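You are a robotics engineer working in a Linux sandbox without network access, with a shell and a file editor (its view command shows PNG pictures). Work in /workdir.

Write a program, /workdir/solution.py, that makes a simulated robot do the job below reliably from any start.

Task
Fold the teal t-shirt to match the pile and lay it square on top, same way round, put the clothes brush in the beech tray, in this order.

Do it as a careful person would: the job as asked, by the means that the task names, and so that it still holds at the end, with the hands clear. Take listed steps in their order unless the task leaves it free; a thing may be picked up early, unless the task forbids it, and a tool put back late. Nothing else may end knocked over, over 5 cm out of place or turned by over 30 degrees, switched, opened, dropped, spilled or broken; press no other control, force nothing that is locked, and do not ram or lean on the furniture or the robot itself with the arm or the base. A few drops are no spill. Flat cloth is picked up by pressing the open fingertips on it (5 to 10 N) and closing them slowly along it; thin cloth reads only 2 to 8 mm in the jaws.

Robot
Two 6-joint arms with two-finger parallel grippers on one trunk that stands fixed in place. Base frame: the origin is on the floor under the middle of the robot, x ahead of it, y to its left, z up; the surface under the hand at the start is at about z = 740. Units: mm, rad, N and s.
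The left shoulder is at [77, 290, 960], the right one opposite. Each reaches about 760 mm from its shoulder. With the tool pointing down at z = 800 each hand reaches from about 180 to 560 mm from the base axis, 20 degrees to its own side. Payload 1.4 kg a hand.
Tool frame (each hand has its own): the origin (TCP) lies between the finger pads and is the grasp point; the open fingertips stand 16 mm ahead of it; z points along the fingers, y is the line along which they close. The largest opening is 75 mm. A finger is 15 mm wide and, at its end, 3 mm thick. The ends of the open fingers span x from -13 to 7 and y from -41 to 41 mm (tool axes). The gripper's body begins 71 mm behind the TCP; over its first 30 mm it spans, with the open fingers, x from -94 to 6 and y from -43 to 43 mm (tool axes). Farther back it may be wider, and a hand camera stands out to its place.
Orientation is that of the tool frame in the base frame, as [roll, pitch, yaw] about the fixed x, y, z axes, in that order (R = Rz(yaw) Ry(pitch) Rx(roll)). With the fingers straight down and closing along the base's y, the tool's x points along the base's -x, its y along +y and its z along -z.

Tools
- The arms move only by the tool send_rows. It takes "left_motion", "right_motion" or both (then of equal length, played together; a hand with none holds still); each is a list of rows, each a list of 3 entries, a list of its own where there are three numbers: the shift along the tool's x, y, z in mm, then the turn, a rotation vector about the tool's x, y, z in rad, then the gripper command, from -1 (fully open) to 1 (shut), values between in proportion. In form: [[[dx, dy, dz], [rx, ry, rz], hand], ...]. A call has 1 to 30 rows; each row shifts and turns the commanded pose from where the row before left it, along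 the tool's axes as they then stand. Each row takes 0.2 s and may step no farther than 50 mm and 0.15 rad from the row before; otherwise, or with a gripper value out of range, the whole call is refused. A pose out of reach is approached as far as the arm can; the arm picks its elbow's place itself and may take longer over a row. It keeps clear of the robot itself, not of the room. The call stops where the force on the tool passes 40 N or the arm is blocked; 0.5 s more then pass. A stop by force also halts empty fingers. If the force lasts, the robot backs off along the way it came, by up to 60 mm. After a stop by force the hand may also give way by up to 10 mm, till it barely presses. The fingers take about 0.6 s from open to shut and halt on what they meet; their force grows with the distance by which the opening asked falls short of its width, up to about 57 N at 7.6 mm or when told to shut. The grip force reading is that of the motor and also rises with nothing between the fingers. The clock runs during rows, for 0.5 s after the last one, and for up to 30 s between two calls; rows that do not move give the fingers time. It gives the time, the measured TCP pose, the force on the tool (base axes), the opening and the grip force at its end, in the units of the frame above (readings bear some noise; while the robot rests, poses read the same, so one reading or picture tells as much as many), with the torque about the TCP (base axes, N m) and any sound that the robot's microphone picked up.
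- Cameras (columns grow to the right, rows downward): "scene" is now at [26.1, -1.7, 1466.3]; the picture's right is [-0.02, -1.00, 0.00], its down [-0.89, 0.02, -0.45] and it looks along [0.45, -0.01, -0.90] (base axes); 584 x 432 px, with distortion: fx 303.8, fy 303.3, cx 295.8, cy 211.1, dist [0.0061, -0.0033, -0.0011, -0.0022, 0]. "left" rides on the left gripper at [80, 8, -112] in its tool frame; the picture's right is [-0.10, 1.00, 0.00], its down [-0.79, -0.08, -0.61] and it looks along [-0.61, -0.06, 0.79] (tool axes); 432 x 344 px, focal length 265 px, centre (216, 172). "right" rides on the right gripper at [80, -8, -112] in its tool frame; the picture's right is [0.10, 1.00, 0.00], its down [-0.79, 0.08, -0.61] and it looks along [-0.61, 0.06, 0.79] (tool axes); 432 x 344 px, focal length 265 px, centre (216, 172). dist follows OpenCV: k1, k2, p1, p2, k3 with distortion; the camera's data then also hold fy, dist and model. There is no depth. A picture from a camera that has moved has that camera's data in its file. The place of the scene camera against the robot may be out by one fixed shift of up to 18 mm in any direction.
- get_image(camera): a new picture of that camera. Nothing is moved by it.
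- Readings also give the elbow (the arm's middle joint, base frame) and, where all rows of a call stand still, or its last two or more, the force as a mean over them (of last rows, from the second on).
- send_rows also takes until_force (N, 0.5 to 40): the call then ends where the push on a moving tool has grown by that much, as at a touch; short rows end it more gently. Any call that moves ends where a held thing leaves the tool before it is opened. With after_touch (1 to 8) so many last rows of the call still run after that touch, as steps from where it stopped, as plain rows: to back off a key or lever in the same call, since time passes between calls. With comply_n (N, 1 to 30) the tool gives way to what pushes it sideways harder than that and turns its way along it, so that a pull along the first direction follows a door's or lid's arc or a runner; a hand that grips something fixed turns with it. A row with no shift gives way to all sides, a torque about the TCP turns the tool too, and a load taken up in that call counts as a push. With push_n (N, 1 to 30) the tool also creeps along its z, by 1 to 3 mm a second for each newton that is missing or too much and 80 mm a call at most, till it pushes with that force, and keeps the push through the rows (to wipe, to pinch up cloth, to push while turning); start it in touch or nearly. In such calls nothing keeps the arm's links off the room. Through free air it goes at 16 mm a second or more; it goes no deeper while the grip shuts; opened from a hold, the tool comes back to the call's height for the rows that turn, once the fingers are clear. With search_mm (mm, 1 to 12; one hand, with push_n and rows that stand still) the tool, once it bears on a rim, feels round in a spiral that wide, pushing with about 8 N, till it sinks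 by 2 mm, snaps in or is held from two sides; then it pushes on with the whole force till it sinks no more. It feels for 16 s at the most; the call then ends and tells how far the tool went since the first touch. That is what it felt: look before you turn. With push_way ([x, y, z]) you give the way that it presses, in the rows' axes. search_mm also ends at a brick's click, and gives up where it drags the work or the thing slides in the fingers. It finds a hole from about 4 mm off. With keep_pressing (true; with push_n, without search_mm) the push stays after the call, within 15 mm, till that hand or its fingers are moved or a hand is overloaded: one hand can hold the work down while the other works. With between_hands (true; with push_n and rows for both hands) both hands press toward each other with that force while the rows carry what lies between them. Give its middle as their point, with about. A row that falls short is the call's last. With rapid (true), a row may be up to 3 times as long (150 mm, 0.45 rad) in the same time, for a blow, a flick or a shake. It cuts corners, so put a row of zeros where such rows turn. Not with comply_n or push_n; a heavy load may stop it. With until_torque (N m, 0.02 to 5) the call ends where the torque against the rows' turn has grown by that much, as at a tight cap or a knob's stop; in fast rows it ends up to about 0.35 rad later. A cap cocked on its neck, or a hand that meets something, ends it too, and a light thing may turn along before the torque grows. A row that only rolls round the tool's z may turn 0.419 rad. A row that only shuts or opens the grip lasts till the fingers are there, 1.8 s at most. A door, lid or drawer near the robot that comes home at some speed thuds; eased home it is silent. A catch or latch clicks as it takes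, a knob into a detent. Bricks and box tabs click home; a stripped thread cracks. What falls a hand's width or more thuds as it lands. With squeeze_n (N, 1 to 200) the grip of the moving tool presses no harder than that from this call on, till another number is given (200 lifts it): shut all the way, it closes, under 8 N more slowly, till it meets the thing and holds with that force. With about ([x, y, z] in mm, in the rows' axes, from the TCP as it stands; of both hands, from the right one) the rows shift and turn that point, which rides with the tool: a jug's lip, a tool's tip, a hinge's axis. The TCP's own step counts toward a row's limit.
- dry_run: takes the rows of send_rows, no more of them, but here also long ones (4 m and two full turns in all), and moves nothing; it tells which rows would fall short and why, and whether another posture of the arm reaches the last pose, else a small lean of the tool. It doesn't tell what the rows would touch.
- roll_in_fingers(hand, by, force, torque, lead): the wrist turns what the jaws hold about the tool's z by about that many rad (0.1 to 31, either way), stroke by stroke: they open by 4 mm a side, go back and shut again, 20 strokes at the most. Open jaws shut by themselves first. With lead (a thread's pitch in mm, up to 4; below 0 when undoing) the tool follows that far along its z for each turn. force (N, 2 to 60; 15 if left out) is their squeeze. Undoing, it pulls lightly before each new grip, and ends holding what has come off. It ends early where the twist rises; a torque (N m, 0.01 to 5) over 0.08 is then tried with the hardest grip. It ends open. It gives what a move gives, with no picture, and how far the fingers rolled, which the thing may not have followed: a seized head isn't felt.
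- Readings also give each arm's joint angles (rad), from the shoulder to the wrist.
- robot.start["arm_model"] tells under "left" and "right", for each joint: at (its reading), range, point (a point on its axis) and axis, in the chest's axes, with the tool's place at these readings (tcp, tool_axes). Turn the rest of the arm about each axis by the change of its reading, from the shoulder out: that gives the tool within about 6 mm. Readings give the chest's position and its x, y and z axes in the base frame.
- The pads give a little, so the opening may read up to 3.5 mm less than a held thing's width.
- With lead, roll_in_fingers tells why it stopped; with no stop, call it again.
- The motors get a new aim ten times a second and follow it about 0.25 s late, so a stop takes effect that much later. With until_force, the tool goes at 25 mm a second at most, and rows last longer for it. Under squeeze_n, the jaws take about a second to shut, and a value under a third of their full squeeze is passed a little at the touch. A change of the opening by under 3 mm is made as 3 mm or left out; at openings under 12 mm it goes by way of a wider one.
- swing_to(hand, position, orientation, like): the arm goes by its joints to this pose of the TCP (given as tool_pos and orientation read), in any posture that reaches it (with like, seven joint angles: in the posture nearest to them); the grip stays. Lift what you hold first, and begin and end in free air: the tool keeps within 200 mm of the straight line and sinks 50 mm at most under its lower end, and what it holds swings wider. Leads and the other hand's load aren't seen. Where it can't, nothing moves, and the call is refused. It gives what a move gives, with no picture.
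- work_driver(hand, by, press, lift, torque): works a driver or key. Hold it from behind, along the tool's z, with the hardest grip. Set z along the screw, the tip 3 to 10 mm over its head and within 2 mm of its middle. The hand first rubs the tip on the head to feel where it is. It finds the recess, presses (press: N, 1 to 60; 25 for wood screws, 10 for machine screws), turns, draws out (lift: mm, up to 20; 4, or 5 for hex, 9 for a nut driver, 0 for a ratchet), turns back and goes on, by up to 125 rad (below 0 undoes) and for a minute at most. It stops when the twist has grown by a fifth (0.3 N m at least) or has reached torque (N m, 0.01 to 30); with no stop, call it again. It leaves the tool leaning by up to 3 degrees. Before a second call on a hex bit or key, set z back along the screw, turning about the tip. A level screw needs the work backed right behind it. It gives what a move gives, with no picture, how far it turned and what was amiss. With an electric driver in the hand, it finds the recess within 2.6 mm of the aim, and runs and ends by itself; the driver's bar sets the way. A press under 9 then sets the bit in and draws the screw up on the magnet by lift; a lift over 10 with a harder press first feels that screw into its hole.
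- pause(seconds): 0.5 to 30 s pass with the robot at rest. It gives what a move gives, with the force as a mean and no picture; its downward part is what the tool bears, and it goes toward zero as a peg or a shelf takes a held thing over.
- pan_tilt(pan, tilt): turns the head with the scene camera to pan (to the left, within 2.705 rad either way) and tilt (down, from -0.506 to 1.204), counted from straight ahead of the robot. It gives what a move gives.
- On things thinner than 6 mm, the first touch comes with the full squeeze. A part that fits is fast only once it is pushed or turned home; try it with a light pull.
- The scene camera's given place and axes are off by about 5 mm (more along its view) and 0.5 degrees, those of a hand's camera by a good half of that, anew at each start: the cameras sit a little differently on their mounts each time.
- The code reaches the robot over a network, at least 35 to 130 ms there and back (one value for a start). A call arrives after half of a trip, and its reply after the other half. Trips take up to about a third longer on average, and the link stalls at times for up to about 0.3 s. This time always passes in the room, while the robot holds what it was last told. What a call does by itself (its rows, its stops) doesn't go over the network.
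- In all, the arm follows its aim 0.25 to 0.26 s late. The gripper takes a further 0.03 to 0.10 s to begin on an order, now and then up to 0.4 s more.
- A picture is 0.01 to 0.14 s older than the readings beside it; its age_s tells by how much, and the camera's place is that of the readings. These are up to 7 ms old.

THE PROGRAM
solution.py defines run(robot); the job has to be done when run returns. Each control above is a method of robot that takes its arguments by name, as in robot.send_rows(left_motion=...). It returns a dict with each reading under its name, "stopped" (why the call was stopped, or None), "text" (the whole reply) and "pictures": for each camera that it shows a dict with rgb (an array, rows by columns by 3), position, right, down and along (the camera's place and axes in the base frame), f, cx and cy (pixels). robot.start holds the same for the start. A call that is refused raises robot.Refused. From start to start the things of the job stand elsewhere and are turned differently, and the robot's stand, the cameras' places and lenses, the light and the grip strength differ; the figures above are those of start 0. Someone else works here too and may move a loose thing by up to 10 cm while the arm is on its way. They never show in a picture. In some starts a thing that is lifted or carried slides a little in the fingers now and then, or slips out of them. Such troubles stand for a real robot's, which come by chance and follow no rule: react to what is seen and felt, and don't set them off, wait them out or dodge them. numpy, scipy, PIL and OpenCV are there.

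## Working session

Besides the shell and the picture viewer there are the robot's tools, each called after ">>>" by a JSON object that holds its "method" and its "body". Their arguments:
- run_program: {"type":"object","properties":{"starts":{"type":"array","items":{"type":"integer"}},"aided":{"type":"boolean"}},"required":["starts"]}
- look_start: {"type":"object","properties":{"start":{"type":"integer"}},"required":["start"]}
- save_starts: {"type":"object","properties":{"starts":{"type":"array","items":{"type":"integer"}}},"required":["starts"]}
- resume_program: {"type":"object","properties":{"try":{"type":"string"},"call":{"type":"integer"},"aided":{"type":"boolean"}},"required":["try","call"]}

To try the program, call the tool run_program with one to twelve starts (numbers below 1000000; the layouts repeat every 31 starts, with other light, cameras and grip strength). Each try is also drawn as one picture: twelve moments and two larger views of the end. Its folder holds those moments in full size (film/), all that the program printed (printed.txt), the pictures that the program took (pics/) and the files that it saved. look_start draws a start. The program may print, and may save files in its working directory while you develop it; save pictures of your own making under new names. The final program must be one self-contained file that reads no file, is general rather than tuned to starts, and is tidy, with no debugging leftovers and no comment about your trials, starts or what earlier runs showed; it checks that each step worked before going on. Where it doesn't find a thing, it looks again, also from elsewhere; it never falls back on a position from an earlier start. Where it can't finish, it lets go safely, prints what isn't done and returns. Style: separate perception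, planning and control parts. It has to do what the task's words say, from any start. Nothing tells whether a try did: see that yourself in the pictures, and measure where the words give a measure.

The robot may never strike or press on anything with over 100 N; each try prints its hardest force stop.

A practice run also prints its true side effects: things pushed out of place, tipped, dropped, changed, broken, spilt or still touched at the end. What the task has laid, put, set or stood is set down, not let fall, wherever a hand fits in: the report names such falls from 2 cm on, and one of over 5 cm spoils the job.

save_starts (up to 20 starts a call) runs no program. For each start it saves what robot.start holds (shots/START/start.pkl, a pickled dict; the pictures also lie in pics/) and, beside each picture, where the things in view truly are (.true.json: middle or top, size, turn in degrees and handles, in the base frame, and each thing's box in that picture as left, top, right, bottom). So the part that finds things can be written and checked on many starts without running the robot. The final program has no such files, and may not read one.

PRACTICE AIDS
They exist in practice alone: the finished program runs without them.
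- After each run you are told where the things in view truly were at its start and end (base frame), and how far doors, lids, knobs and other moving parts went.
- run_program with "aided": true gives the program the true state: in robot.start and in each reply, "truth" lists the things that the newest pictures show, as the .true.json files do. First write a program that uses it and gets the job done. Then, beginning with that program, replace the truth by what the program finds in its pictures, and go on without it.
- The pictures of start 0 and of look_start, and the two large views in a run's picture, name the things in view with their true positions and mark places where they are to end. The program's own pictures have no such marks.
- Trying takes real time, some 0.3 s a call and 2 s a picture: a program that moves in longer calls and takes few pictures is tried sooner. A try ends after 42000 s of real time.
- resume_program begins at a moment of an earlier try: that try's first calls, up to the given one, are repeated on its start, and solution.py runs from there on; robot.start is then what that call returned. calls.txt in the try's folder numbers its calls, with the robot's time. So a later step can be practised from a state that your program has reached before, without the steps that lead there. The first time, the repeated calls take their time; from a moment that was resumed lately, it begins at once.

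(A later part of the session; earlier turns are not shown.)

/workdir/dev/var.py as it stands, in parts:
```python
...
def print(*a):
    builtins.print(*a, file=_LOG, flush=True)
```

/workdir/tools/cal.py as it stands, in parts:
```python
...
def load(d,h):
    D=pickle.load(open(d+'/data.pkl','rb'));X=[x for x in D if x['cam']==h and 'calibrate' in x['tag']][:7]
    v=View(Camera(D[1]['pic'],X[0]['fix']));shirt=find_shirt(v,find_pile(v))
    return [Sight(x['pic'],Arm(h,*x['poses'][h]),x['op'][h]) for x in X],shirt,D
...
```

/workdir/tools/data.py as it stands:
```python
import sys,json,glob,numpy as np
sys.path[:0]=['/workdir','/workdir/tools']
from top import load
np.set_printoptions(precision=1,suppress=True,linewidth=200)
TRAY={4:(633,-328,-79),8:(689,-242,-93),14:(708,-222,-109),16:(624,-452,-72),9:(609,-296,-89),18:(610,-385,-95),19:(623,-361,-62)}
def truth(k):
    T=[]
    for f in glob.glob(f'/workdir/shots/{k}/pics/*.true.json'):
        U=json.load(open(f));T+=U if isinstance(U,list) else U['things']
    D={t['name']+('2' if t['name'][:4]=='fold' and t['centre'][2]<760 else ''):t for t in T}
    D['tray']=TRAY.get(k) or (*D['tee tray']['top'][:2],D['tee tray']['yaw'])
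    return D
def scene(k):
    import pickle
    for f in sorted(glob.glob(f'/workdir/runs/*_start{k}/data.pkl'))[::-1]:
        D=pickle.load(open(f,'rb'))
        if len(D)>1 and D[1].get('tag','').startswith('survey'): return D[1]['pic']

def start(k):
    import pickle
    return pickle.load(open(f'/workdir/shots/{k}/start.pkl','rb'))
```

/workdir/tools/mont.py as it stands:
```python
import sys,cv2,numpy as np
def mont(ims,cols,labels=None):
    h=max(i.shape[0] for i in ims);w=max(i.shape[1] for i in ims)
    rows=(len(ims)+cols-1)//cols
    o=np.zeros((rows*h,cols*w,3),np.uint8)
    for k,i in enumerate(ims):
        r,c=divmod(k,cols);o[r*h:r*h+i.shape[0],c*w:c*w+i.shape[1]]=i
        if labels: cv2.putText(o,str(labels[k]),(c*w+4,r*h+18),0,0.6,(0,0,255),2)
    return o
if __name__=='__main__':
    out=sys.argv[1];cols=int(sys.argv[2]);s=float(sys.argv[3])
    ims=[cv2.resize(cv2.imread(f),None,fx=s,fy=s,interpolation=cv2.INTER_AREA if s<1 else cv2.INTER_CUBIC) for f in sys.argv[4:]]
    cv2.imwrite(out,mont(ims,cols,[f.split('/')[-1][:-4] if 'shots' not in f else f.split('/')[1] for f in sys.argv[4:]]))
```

>>> {"method": "run_program", "body": {"starts": [1030,11,310,312,314,315,319,321,324,326,328,329], "aided": true}}

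```text
start 1030: the program ran to its end; ended at 275 s after 139 calls; force stops 0; side effects: none; picture: runs/072_start1030/film.png
truly, at the start (base frame, mm): teal t-shirt middle [425.0, 80.0, 747.0], its own corners (two of the hem, then the upper outer ends) [[264.0, 245.0, 742.0], [239.0, -38.0, 743.0], [454.0, -159.0, 744.0], [541.0, 303.0, 743.0]], the middle of its top edge [614.0, 46.0, 746.0], 66% lying open; clothes brush middle [424.0, 396.0, 756.0], turned 6.0 degrees; tee tray top [550.0, -203.0, 745.0], turned -100.0 degrees; wheel knob middle [420.0, 580.0, 749.0], turned -90.0 degrees; folded teal t-shirt middle [307.0, -304.0, 771.0], turned -89.0 degrees; yellow slider middle [422.0, 652.0, 757.0], turned -102.0 degrees; folded teal t-shirt middle [304.0, -301.0, 750.0], turned -92.0 degrees; red slider middle [422.0, 735.0, 757.0], turned -82.0 degrees; stop peg middle [495.0, 680.0, 755.0], turned -90.0 degrees; beech tray middle [550.0, -203.0, 752.0], turned -100.0 degrees; blue slider middle [422.0, 818.0, 757.0], turned -85.0 degrees
truly, at the end (base frame, mm): teal t-shirt middle [312.0, -305.0, 793.0], its own corners (two of the hem, then the upper outer ends) [[414.0, -270.0, 787.0], [403.0, -364.0, 789.0], [363.0, -264.0, 791.0], [371.0, -362.0, 796.0]], the middle of its top edge [443.0, -307.0, 783.0], 29% lying open; clothes brush middle [545.0, -193.0, 761.0], turned -8.0 degrees; tee tray top [550.0, -203.0, 745.0], turned -100.0 degrees; folded teal t-shirt middle [330.0, -305.0, 750.0], turned -91.0 degrees; wheel knob middle [420.0, 580.0, 749.0], turned -90.0 degrees; beech tray middle [550.0, -203.0, 752.0], turned -100.0 degrees

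start 11: the program ran to its end; ended at 280 s after 136 calls; force stops 0; side effects: none; picture: runs/072_start11/film.png
truly, at the start (base frame, mm): teal t-shirt middle [516.0, 96.0, 747.0], its own corners (two of the hem, then the upper outer ends) [[355.0, 260.0, 742.0], [332.0, -24.0, 742.0], [546.0, -144.0, 742.0], [632.0, 320.0, 742.0]], the middle of its top edge [705.0, 65.0, 746.0], 67% lying open; clothes brush middle [431.0, 441.0, 756.0], turned -138.0 degrees; tee tray top [664.0, -284.0, 745.0], turned -102.0 degrees; folded teal t-shirt middle [411.0, -302.0, 771.0], turned -91.0 degrees; folded teal t-shirt middle [408.0, -300.0, 750.0], turned -93.0 degrees
truly, at the end (base frame, mm): teal t-shirt middle [400.0, -307.0, 794.0], its own corners (two of the hem, then the upper outer ends) [[507.0, -266.0, 787.0], [500.0, -363.0, 790.0], [437.0, -252.0, 791.0], [463.0, -351.0, 795.0]], the middle of its top edge [522.0, -299.0, 783.0], 28% lying open; clothes brush middle [664.0, -296.0, 761.0], turned 163.0 degrees; tee tray top [664.0, -284.0, 745.0], turned -102.0 degrees; folded teal t-shirt middle [411.0, -303.0, 771.0], turned -88.0 degrees; folded teal t-shirt middle [416.0, -300.0, 750.0], turned -88.0 degrees

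start 310: the program ran to its end; ended at 286 s after 139 calls; force stops 0; side effects: none; picture: runs/072_start310/film.png
truly, at the start (base frame, mm): teal t-shirt middle [384.0, 37.0, 747.0], its own corners (two of the hem, then the upper outer ends) [[220.0, 198.0, 742.0], [202.0, -86.0, 742.0], [418.0, -202.0, 743.0], [496.0, 262.0, 743.0]], the middle of its top edge [573.0, 9.0, 746.0], 67% lying open; clothes brush middle [303.0, 333.0, 756.0], turned 114.0 degrees; tee tray top [519.0, -367.0, 745.0], turned -95.0 degrees; folded teal t-shirt middle [306.0, -395.0, 771.0], turned -91.0 degrees; folded teal t-shirt middle [303.0, -392.0, 750.0], turned -93.0 degrees; beech tray middle [519.0, -367.0, 752.0], turned -95.0 degrees
truly, at the end (base frame, mm): teal t-shirt middle [308.0, -396.0, 792.0], its own corners (two of the hem, then the upper outer ends) [[411.0, -367.0, 788.0], [405.0, -465.0, 789.0], [359.0, -347.0, 791.0], [365.0, -447.0, 795.0]], the middle of its top edge [437.0, -389.0, 783.0], 29% lying open; clothes brush middle [515.0, -377.0, 761.0], turned -5.0 degrees; tee tray top [519.0, -367.0, 745.0], turned -95.0 degrees; folded teal t-shirt middle [322.0, -392.0, 771.0], turned -91.0 degrees; folded teal t-shirt middle [326.0, -392.0, 750.0], turned -91.0 degrees; beech tray middle [519.0, -367.0, 752.0], turned -95.0 degrees; wheel knob middle [420.0, 530.0, 749.0], turned -90.0 degrees; yellow slider middle [422.0, 602.0, 757.0], turned -102.0 degrees

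start 312: the program ran to its end; ended at 278 s after 139 calls; force stops 0; side effects: none; picture: runs/072_start312/film.png
truly, at the start (base frame, mm): teal t-shirt middle [422.0, 66.0, 747.0], its own corners (two of the hem, then the upper outer ends) [[260.0, 229.0, 742.0], [238.0, -55.0, 742.0], [453.0, -174.0, 742.0], [537.0, 290.0, 742.0]], the middle of its top edge [611.0, 35.0, 746.0], 67% lying open; clothes brush middle [289.0, 319.0, 756.0], turned -147.0 degrees; tee tray top [524.0, -376.0, 745.0], turned -88.0 degrees; folded teal t-shirt middle [313.0, -376.0, 771.0], turned -87.0 degrees; folded teal t-shirt middle [311.0, -371.0, 750.0], turned -90.0 degrees; beech tray middle [524.0, -376.0, 752.0], turned -88.0 degrees
truly, at the end (base frame, mm): teal t-shirt middle [321.0, -373.0, 794.0], its own corners (two of the hem, then the upper outer ends) [[418.0, -349.0, 790.0], [425.0, -426.0, 788.0], [380.0, -320.0, 791.0], [382.0, -432.0, 797.0]], the middle of its top edge [443.0, -374.0, 783.0], 27% lying open; clothes brush middle [521.0, -387.0, 761.0], turned -177.0 degrees; tee tray top [524.0, -376.0, 745.0], turned -88.0 degrees; folded teal t-shirt middle [326.0, -373.0, 771.0], turned -87.0 degrees; folded teal t-shirt middle [335.0, -370.0, 750.0], turned -87.0 degrees; beech tray middle [524.0, -376.0, 752.0], turned -88.0 degrees; wheel knob middle [420.0, 530.0, 749.0], turned -90.0 degrees; yellow slider middle [422.0, 602.0, 757.0], turned -102.0 degrees

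start 314: the program ran to its end; ended at 263 s after 135 calls; force stops 0; side effects: none; picture: runs/072_start314/film.png
truly, at the start (base frame, mm): teal t-shirt middle [450.0, 96.0, 747.0], its own corners (two of the hem, then the upper outer ends) [[286.0, 257.0, 742.0], [268.0, -27.0, 742.0], [484.0, -143.0, 742.0], [562.0, 322.0, 742.0]], the middle of its top edge [639.0, 68.0, 746.0], 67% lying open; clothes brush middle [422.0, 407.0, 756.0], turned -74.0 degrees; folded teal t-shirt middle [359.0, -341.0, 771.0], turned -90.0 degrees; folded teal t-shirt middle [356.0, -338.0, 750.0], turned -92.0 degrees; wheel knob middle [470.0, 580.0, 749.0], turned -90.0 degrees
truly, at the end (base frame, mm): teal t-shirt middle [362.0, -345.0, 793.0], its own corners (two of the hem, then the upper outer ends) [[462.0, -317.0, 791.0], [463.0, -405.0, 790.0], [408.0, -286.0, 791.0], [423.0, -394.0, 799.0]], the middle of its top edge [488.0, -339.0, 778.0], 28% lying open; clothes brush middle [624.0, -318.0, 761.0], turned 12.0 degrees; tee tray top [633.0, -328.0, 745.0], turned -79.0 degrees; folded teal t-shirt middle [365.0, -341.0, 771.0], turned -88.0 degrees; folded teal t-shirt middle [376.0, -338.0, 750.0], turned -88.0 degrees

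start 315: the program ran to its end; ended at 271 s after 137 calls; force stops 0; side effects: none; picture: runs/072_start315/film.png
truly, at the start (base frame, mm): teal t-shirt middle [434.0, 87.0, 747.0], its own corners (two of the hem, then the upper outer ends) [[271.0, 248.0, 742.0], [252.0, -36.0, 742.0], [468.0, -152.0, 743.0], [546.0, 312.0, 743.0]], the middle of its top edge [623.0, 59.0, 746.0], 67% lying open; clothes brush middle [455.0, 420.0, 756.0], turned 103.0 degrees; wheel knob middle [470.0, 580.0, 749.0], turned -90.0 degrees; folded teal t-shirt middle [360.0, -311.0, 771.0], turned -89.0 degrees; folded teal t-shirt middle [358.0, -308.0, 750.0], turned -91.0 degrees; yellow slider middle [472.0, 652.0, 757.0], turned -102.0 degrees; red slider middle [472.0, 735.0, 757.0], turned -82.0 degrees; stop peg middle [545.0, 680.0, 755.0], turned -90.0 degrees; beech tray middle [617.0, -216.0, 752.0], turned -110.0 degrees
truly, at the end (base frame, mm): teal t-shirt middle [353.0, -309.0, 793.0], its own corners (two of the hem, then the upper outer ends) [[452.0, -281.0, 788.0], [461.0, -371.0, 790.0], [400.0, -268.0, 791.0], [411.0, -358.0, 795.0]], the middle of its top edge [480.0, -309.0, 783.0], 28% lying open; clothes brush middle [620.0, -210.0, 761.0], turned 163.0 degrees; tee tray top [617.0, -216.0, 745.0], turned -110.0 degrees; folded teal t-shirt middle [376.0, -305.0, 750.0], turned -87.0 degrees; wheel knob middle [470.0, 580.0, 749.0], turned -90.0 degrees

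start 319: the program ran to its end; ended at 273 s after 141 calls; force stops 0; side effects: none; picture: runs/072_start319/film.png
truly, at the start (base frame, mm): teal t-shirt middle [384.0, -13.0, 747.0], its own corners (two of the hem, then the upper outer ends) [[220.0, 148.0, 742.0], [202.0, -136.0, 742.0], [418.0, -252.0, 743.0], [496.0, 212.0, 743.0]], the middle of its top edge [573.0, -41.0, 746.0], 67% lying open; clothes brush middle [549.0, 315.0, 756.0], turned 99.0 degrees; tee tray top [609.0, -296.0, 745.0], turned -89.0 degrees; wheel knob middle [420.0, 480.0, 749.0], turned -90.0 degrees; yellow slider middle [422.0, 552.0, 757.0], turned -102.0 degrees; folded teal t-shirt middle [312.0, -393.0, 771.0], turned -84.0 degrees; folded teal t-shirt middle [312.0, -386.0, 750.0], turned -86.0 degrees; red slider middle [422.0, 635.0, 757.0], turned -82.0 degrees; stop peg middle [495.0, 580.0, 755.0], turned -90.0 degrees; blue slider middle [422.0, 718.0, 757.0], turned -85.0 degrees; beech tray middle [609.0, -296.0, 752.0], turned -89.0 degrees; treat wheel middle [520.0, 680.0, 749.0], turned -90.0 degrees
truly, at the end (base frame, mm): teal t-shirt middle [320.0, -392.0, 794.0], its own corners (two of the hem, then the upper outer ends) [[425.0, -355.0, 789.0], [431.0, -446.0, 792.0], [357.0, -318.0, 791.0], [371.0, -452.0, 797.0]], the middle of its top edge [442.0, -392.0, 783.0], 27% lying open; clothes brush middle [607.0, -289.0, 761.0], turned -178.0 degrees; tee tray top [609.0, -296.0, 745.0], turned -89.0 degrees; folded teal t-shirt middle [331.0, -390.0, 771.0], turned -86.0 degrees; folded teal t-shirt middle [339.0, -386.0, 750.0], turned -86.0 degrees; wheel knob middle [420.0, 480.0, 749.0], turned -90.0 degrees;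 yellow slider middle [422.0, 552.0, 757.0], turned -102.0 degrees

start 321: the program ran to its end; ended at 284 s after 136 calls; force stops 0; side effects: none; picture: runs/072_start321/film.png
truly, at the start (base frame, mm): teal t-shirt middle [516.0, 96.0, 747.0], its own corners (two of the hem, then the upper outer ends) [[355.0, 260.0, 742.0], [332.0, -24.0, 742.0], [546.0, -144.0, 742.0], [632.0, 320.0, 742.0]], the middle of its top edge [705.0, 64.0, 746.0], 67% lying open; clothes brush middle [431.0, 441.0, 756.0], turned -138.0 degrees; folded teal t-shirt middle [411.0, -302.0, 771.0], turned -91.0 degrees; folded teal t-shirt middle [408.0, -300.0, 750.0], turned -93.0 degrees
truly, at the end (base frame, mm): teal t-shirt middle [406.0, -297.0, 793.0], its own corners (two of the hem, then the upper outer ends) [[501.0, -261.0, 792.0], [521.0, -369.0, 788.0], [451.0, -255.0, 794.0], [470.0, -345.0, 793.0]], the middle of its top edge [531.0, -291.0, 782.0], 29% lying open; clothes brush middle [664.0, -293.0, 761.0], turned 166.0 degrees; tee tray top [664.0, -284.0, 745.0], turned -102.0 degrees; folded teal t-shirt middle [416.0, -299.0, 750.0], turned -89.0 degrees

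start 324: the program ran to its end; ended at 269 s after 138 calls; force stops 0; side effects: none; picture: runs/072_start324/film.png
truly, at the start (base frame, mm): teal t-shirt middle [453.0, 79.0, 747.0], its own corners (two of the hem, then the upper outer ends) [[290.0, 241.0, 742.0], [270.0, -43.0, 742.0], [486.0, -160.0, 742.0], [566.0, 304.0, 742.0]], the middle of its top edge [642.0, 50.0, 746.0], 66% lying open; clothes brush middle [372.0, 373.0, 756.0], turned -37.0 degrees; tee tray top [708.0, -222.0, 745.0], turned -109.0 degrees; folded teal t-shirt middle [360.0, -311.0, 771.0], turned -89.0 degrees; folded teal t-shirt middle [358.0, -308.0, 750.0], turned -91.0 degrees; wheel knob middle [470.0, 580.0, 749.0], turned -90.0 degrees
truly, at the end (base frame, mm): teal t-shirt middle [347.0, -311.0, 793.0], its own corners (two of the hem, then the upper outer ends) [[443.0, -280.0, 791.0], [443.0, -362.0, 791.0], [400.0, -267.0, 791.0], [413.0, -350.0, 795.0]], the middle of its top edge [473.0, -301.0, 783.0], 29% lying open; clothes brush middle [715.0, -209.0, 761.0], turned -23.0 degrees; tee tray top [708.0, -222.0, 745.0], turned -109.0 degrees; folded teal t-shirt middle [374.0, -307.0, 750.0], turned -88.0 degrees; wheel knob middle [470.0, 580.0, 749.0], turned -90.0 degrees

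start 326: the program ran to its end; ended at 299 s after 147 calls; force stops 0; side effects: none; picture: runs/072_start326/film.png
truly, at the start (base frame, mm): teal t-shirt middle [509.0, -53.0, 747.0], its own corners (two of the hem, then the upper outer ends) [[351.0, 114.0, 742.0], [322.0, -169.0, 742.0], [534.0, -293.0, 742.0], [629.0, 168.0, 742.0]], the middle of its top edge [697.0, -88.0, 746.0], 67% lying open; clothes brush middle [460.0, 302.0, 756.0], turned -80.0 degrees; wheel knob middle [470.0, 430.0, 749.0], turned -90.0 degrees; yellow slider middle [472.0, 502.0, 757.0], turned -102.0 degrees; folded teal t-shirt middle [357.0, -476.0, 771.0], turned -87.0 degrees; folded teal t-shirt middle [356.0, -471.0, 750.0], turned -89.0 degrees; red slider middle [472.0, 585.0, 757.0], turned -82.0 degrees; stop peg middle [545.0, 530.0, 755.0], turned -90.0 degrees; blue slider middle [472.0, 668.0, 757.0], turned -85.0 degrees; treat wheel middle [570.0, 630.0, 749.0], turned -90.0 degrees; beech tray middle [624.0, -452.0, 752.0], turned -72.0 degrees
truly, at the end (base frame, mm): teal t-shirt middle [361.0, -480.0, 794.0], its own corners (two of the hem, then the upper outer ends) [[463.0, -441.0, 790.0], [473.0, -515.0, 791.0], [417.0, -432.0, 791.0], [411.0, -533.0, 799.0]], the middle of its top edge [482.0, -478.0, 785.0], 27% lying open; clothes brush middle [634.0, -463.0, 761.0], turned -160.0 degrees; tee tray top [624.0, -452.0, 745.0], turned -72.0 degrees; folded teal t-shirt middle [356.0, -476.0, 771.0], turned -86.0 degrees; folded teal t-shirt middle [369.0, -471.0, 750.0], turned -86.0 degrees; wheel knob middle [470.0, 430.0, 749.0], turned -90.0 degrees; yellow slider middle [472.0, 502.0, 757.0], turned -102.0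 degrees; red slider middle [472.0, 585.0, 757.0], turned -82.0 degrees; stop peg middle [545.0, 530.0, 755.0], turned -90.0 degrees
The t-shirt lies on the pile, but not quite square.

start 328: the program ran to its end; ended at 307 s after 157 calls; force stops 0; side effects: none; picture: runs/072_start328/film.png
truly, at the start (base frame, mm): teal t-shirt middle [384.0, -13.0, 747.0], its own corners (two of the hem, then the upper outer ends) [[220.0, 148.0, 742.0], [202.0, -136.0, 742.0], [418.0, -252.0, 743.0], [496.0, 212.0, 743.0]], the middle of its top edge [573.0, -41.0, 746.0], 67% lying open; clothes brush middle [454.0, 258.0, 756.0], turned 87.0 degrees; folded teal t-shirt middle [305.0, -397.0, 771.0], turned -89.0 degrees; folded teal t-shirt middle [302.0, -393.0, 750.0], turned -92.0 degrees; beech tray middle [610.0, -385.0, 752.0], turned -95.0 degrees; wheel knob middle [420.0, 480.0, 749.0], turned -90.0 degrees
truly, at the end (base frame, mm): teal t-shirt middle [309.0, -392.0, 793.0], its own corners (two of the hem, then the upper outer ends) [[414.0, -362.0, 791.0], [408.0, -482.0, 789.0], [353.0, -333.0, 791.0], [359.0, -449.0, 795.0]], the middle of its top edge [433.0, -398.0, 782.0], 28% lying open; clothes brush middle [609.0, -376.0, 761.0], turned 173.0 degrees; tee tray top [610.0, -385.0, 745.0], turned -95.0 degrees; folded teal t-shirt middle [320.0, -394.0, 750.0], turned -91.0 degrees; wheel knob middle [420.0, 480.0, 749.0], turned -90.0 degrees; yellow slider middle [422.0, 552.0, 757.0], turned -102.0 degrees; stop peg middle [495.0, 580.0, 755.0], turned -90.0 degrees

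start 329: the program ran to its end; ended at 300 s after 153 calls; force stops 0; side effects: none; picture: runs/072_start329/film.png
truly, at the start (base frame, mm): teal t-shirt middle [464.0, -69.0, 747.0], its own corners (two of the hem, then the upper outer ends) [[301.0, 93.0, 742.0], [281.0, -191.0, 742.0], [496.0, -308.0, 742.0], [577.0, 156.0, 742.0]], the middle of its top edge [653.0, -99.0, 746.0], 66% lying open; clothes brush middle [366.0, 276.0, 756.0], turned -103.0 degrees; tee tray top [623.0, -362.0, 745.0], turned -62.0 degrees; folded teal t-shirt middle [362.0, -476.0, 771.0], turned -91.0 degrees; folded teal t-shirt middle [359.0, -474.0, 750.0], turned -94.0 degrees; beech tray middle [623.0, -362.0, 752.0], turned -62.0 degrees
truly, at the end (base frame, mm): teal t-shirt middle [369.0, -477.0, 793.0], its own corners (two of the hem, then the upper outer ends) [[480.0, -449.0, 787.0], [473.0, -532.0, 790.0], [420.0, -431.0, 791.0], [426.0, -530.0, 795.0]], the middle of its top edge [490.0, -484.0, 783.0], 28% lying open; clothes brush middle [628.0, -373.0, 761.0], turned -150.0 degrees; tee tray top [623.0, -362.0, 745.0], turned -62.0 degrees; folded teal t-shirt middle [376.0, -477.0, 771.0], turned -91.0 degrees; folded teal t-shirt middle [388.0, -473.0, 750.0], turned -89.0 degrees; wheel knob middle [470.0, 430.0, 749.0], turned -90.0 degrees; yellow slider middle [472.0, 502.0, 757.0], turned -102.0 degrees
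```

```bash
cd /workdir; OMP_NUM_THREADS=1 python3 tools/rep.py 072; OMP_NUM_THREADS=1 python3 tools/show.py 072 tidy,end -s 0.7; grep -c "!! strain" runs/072*/log.txt | paste -s
```

```text
11: r2.7 l2.7 l2.7 r3.0 | strip 78 102 102 102 gap 24 | top L101 R96 a99,109 fold L87 R85 a-123,-111 neck 111 0 hem 97 87 z45
      berth 5 -1 -4 drag -1 -0 0 back -9 98 -2/-8 96 -1 end 0 -1 3/8 0 5 brush 12 2 0 0 
310: r2.7 l2.8 l4.8 r3.2 | strip 92 102 96 106 gap 27 | top L106 R108 a98,108 fold L97 R94 a-116,-107 neck 115 5 hem 89 84 z41
      berth 7 4 -4 drag 0 0 0 back 23 192 -1/23 190 1 end 16 3 0/23 1 2 brush 10 -3 0 0 
312: r3.2 l2.6 l2.9 r2.9 | strip 88 99 95 106 gap 27 | top L98 R115 a110,105 fold L99 R70 a-108,-114 neck 117 -7 hem 93 96 z42
      berth 6 2 -3 drag 0 0 0 back 20 188 2/20 191 5 end 13 2 0/24 1 3 brush 11 -3 0 0 
314: r4.2 l4.0 l4.2 r4.6 | strip 87 106 90 88 gap 20 | top L106 R106 a109,118 fold L88 R82 a-119,-108 neck 123 -2 hem 98 96 z39
      berth 6 -3 -3 drag -2 1 -1 back -6 149 -2/-0 146 0 end 6 0 2/20 1 4 brush -12 -7 0 0 
315: r4.8 l2.5 l2.0 r2.8 l4.5 | strip 89 92 104 99 gap 20 | top L101 R102 a92,94 fold L95 R95 a-132,-117 neck 104 -9 hem 77 81 z42
      berth 4 1 -5 drag 0 0 0 back 5 116 1/10 118 3 end 16 6 2 brush -7 1 0 0 
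319: r3.0 l2.8 l6.2 r3.0 | strip 83 106 92 116 gap 29 | top L97 R100 a101,108 fold L88 R83 a-121,-106 neck 111 -10 hem 96 96 z43
      berth 6 2 -4 drag 0 0 0 back 31 207 -1/32 207 2 end 19 1 -2/27 -2 0 brush -7 -2 0 0 
321: r4.0 l4.2 l2.5 r4.0 | strip 101 93 105 101 gap 23 | top L109 R101 a108,112 fold L101 R79 a-120,-110 neck 119 10 hem 90 108 z41
      berth 5 -1 -3 drag 0 0 0 back -6 91 -3/-6 89 -1 end 1 -1 2/8 1 4 brush 9 2 0 0 
324: r3.2 l2.9 l1.8 r3.2 l5.0 | strip 88 108 101 101 gap 24 | top L103 R108 a84,95 fold L84 R97 a-138,-116 neck 99 3 hem 70 67 z45
      berth 6 -2 -3 drag 0 0 0 back 5 114 0/10 115 2 end 14 4 1 brush -15 2 0 0 
326: r4.7 l2.1 l3.9 r4.2 | strip 71 91 100 103 gap 22 | top L97 R103 a108,111 fold L86 R90 a-111,-100 neck 126 -11 hem 109 114 z44
      berth 5 -0 -3 drag -6 2 -3 back 7 276 -1/11 276 2 end -1 0 1/13 -0 3 brush 14 6 0 0 
328: r3.0 l2.5 l4.0 r4.2 | strip 87 105 97 126 gap 33 | top L97 R103 a107,106 fold L96 R83 a-122,-109 neck 113 -2 hem 93 90 z42
      berth 6 3 -4 drag 0 0 0 back 22 203 -1/21 204 3 end 15 3 -2 brush -9 -2 0 0 TEXT1
329: r3.1 l1.8 l3.6 r3.2 | strip 110 87 106 99 gap 28 | top L102 R116 a104,100 fold L97 R82 a-113,-113 neck 114 -5 hem 103 98 z40
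      berth 7 6 -3 drag -19 2 -5 back -7 262 -2/-7 264 4 end 14 -1 0/29 3 5 brush 12 -1 0 0 
1030: r3.0 l2.8 l3.9 r3.1 | strip 123 75 103 98 gap 26 | top L106 R108 a104,108 fold L99 R86 a-125,-111 neck 119 3 hem 89 81 z40
      berth 5 5 -5 drag 0 0 0 back 20 105 0/24 107 3 end 17 -2 -3/26 -3 1 brush -9 -7 0 0 
runs/072_start1030/log.txt:0	runs/072_start11/log.txt:0	runs/072_start310/log.txt:0	runs/072_start312/log.txt:0	runs/072_start314/log.txt:0	runs/072_start315/log.txt:0	runs/072_start319/log.txt:0	runs/072_start321/log.txt:0	runs/072_start324/log.txt:0	runs/072_start326/log.txt:0	runs/072_start328/log.txt:0	runs/072_start329/log.txt:0
```

View /workdir/v/a.png

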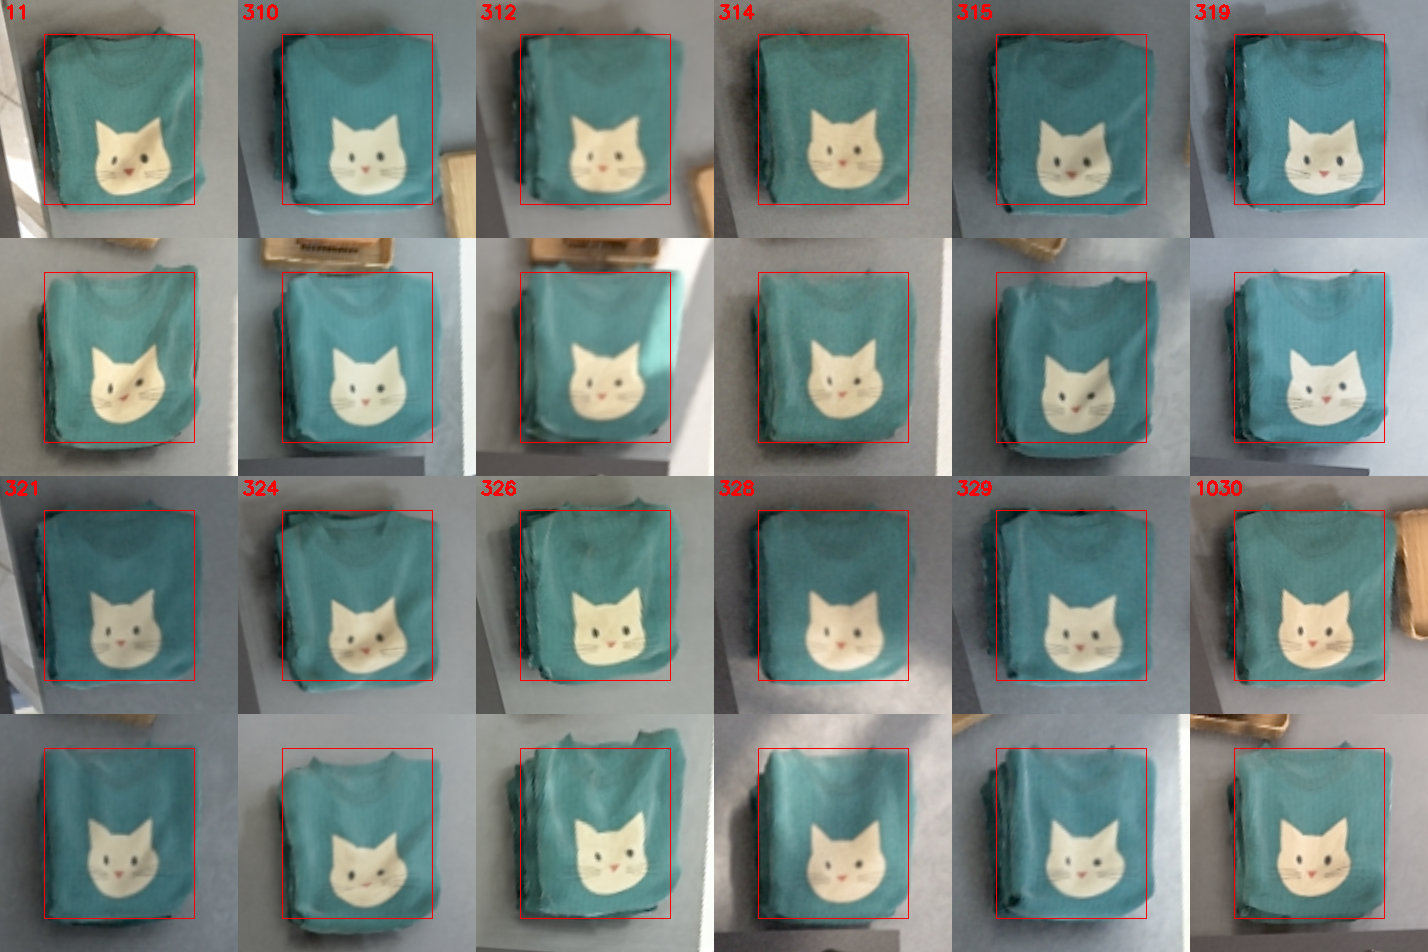

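```bash
cd /workdir; grep -B3 -A3 TEXT runs/072_start328/log.txt | cut -c1-220; cat tools/neat.py; OMP_NUM_THREADS=1 python3 tools/neat.py 068,072 2>&1 | grep -v NOTE | tail -26; python3 - <<'EOF'
import pickle
D=pickle.load(open('/workdir/runs/072_start326/data.pkl','rb'))
for t in D[-1]['truth']:
    if 'shirt' in t['name']: print(t)
EOF
```

```text
    r tip=[ 460. -117.  764.] err=[-2. -2. -1.] rot=1 z=[-0.01 -0.   -1.  ] y=[-0.38  0.92 -0.  ] F=[-7. -3. -1.] op=39.3 gf=50
#131 put_brush_in_tray>shift_brush t=266.3 wall=1649 stopped in row 5 (right hand): the held thing left the tool; the commanded pose is now the measured one
    r tip=[ 498. -175.  794.] err=[-39.  75.   3.] rot=17 z=[ 0.01  0.   -1.  ] y=[-0.57  0.82 -0.01] F=[0. 1. 0.] op=0.0 gf=38
   TEXT ['stopped in row 5 (right hand): the held thing left the tool; the commanded pose is now the measured one']
#132 put_brush_in_tray>shift_brush t=267.6 wall=1650 
    r tip=[ 536. -250.  791.] err=[-1. -0. -0.] rot=0 z=[-0. -0. -1.] y=[-0.78  0.62  0.  ] F=[-8. -1. -0.] op=0.0 gf=37
#133 put_brush_in_tray>shift_brush>let_go t=269.8 wall=1652 
"""neat.py RUNS: the program's own measures of the packet in its last picture"""
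import sys;sys.path.insert(0,'/workdir/tools')
from show import *
import solution
solution.log=lambda *a:None
for r in sys.argv[1].split(','):
  out=[]
  for d in runs(r):
    L=open(d+'/log.txt').read();p=eval(re.findall(r'SEEN pile (Box.*)',L)[-1])
    D=pickle.load(open(d+'/data.pkl','rb'));x=[y for y in D if y['cam']=='scene' and 'return_pile' in y['tag']][-1];v=View(Camera(x['pic'],x['fix']))
    O=v.outlines(v.teal,2000,12);s=TOPPED_PILE.silhouette(v,p.middle,p.heading)
    o=v.outlines(v.teal,2000,4)[0];e=v.true_edge(o)
    out.append('%d:%.0f/%.0f'%(num(d),max(beyond(o,s).max() for o in O),-beyond(e,o).min()))
  print(r,' '.join(out))
068 297:5/39 1024:8/17 1030:219/113 1034:11/16 1068:10/24 1090:4/16 1096:3/14 1116:4/15 1120:5/15 1128:4/122 1163:11/22 1164:2/10
072 11:8/15 310:7/10 312:3/14 314:3/15 315:7/16 319:4/19 321:8/29 324:7/14 326:20/32 328:4/21 329:8/22 1030:7/10
{'name': 'teal t-shirt', 'centre': [361.0, -480.0, 794.0], 'corners': [[263.0, -573.0, 790.0], [474.0, -571.0, 781.0], [457.0, -372.0, 805.0], [239.0, -398.0, 792.0]], 'top_z': 820.0, 'own_corners': [[463.0, -441.0, 790.0], [473.0, -515.0, 791.0], [417.0, -432.0, 791.0], [411.0, -533.0, 799.0]], 'lies_open': 0.27, 'neck': [482.0, -478.0, 785.0]}
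{'name': 'folded teal t-shirt', 'centre': [356.0, -476.0, 771.0], 'size': [215.0, 244.0, 21.0], 'yaw': -86.0, 'tilt': 0, 'foot_top_z': [761.0, 781.0]}
{'name': 'folded teal t-shirt', 'centre': [369.0, -471.0, 750.0], 'size': [215.0, 244.0, 21.0], 'yaw': -86.0, 'tilt': 0, 'foot_top_z': [738.0, 762.0]}
```

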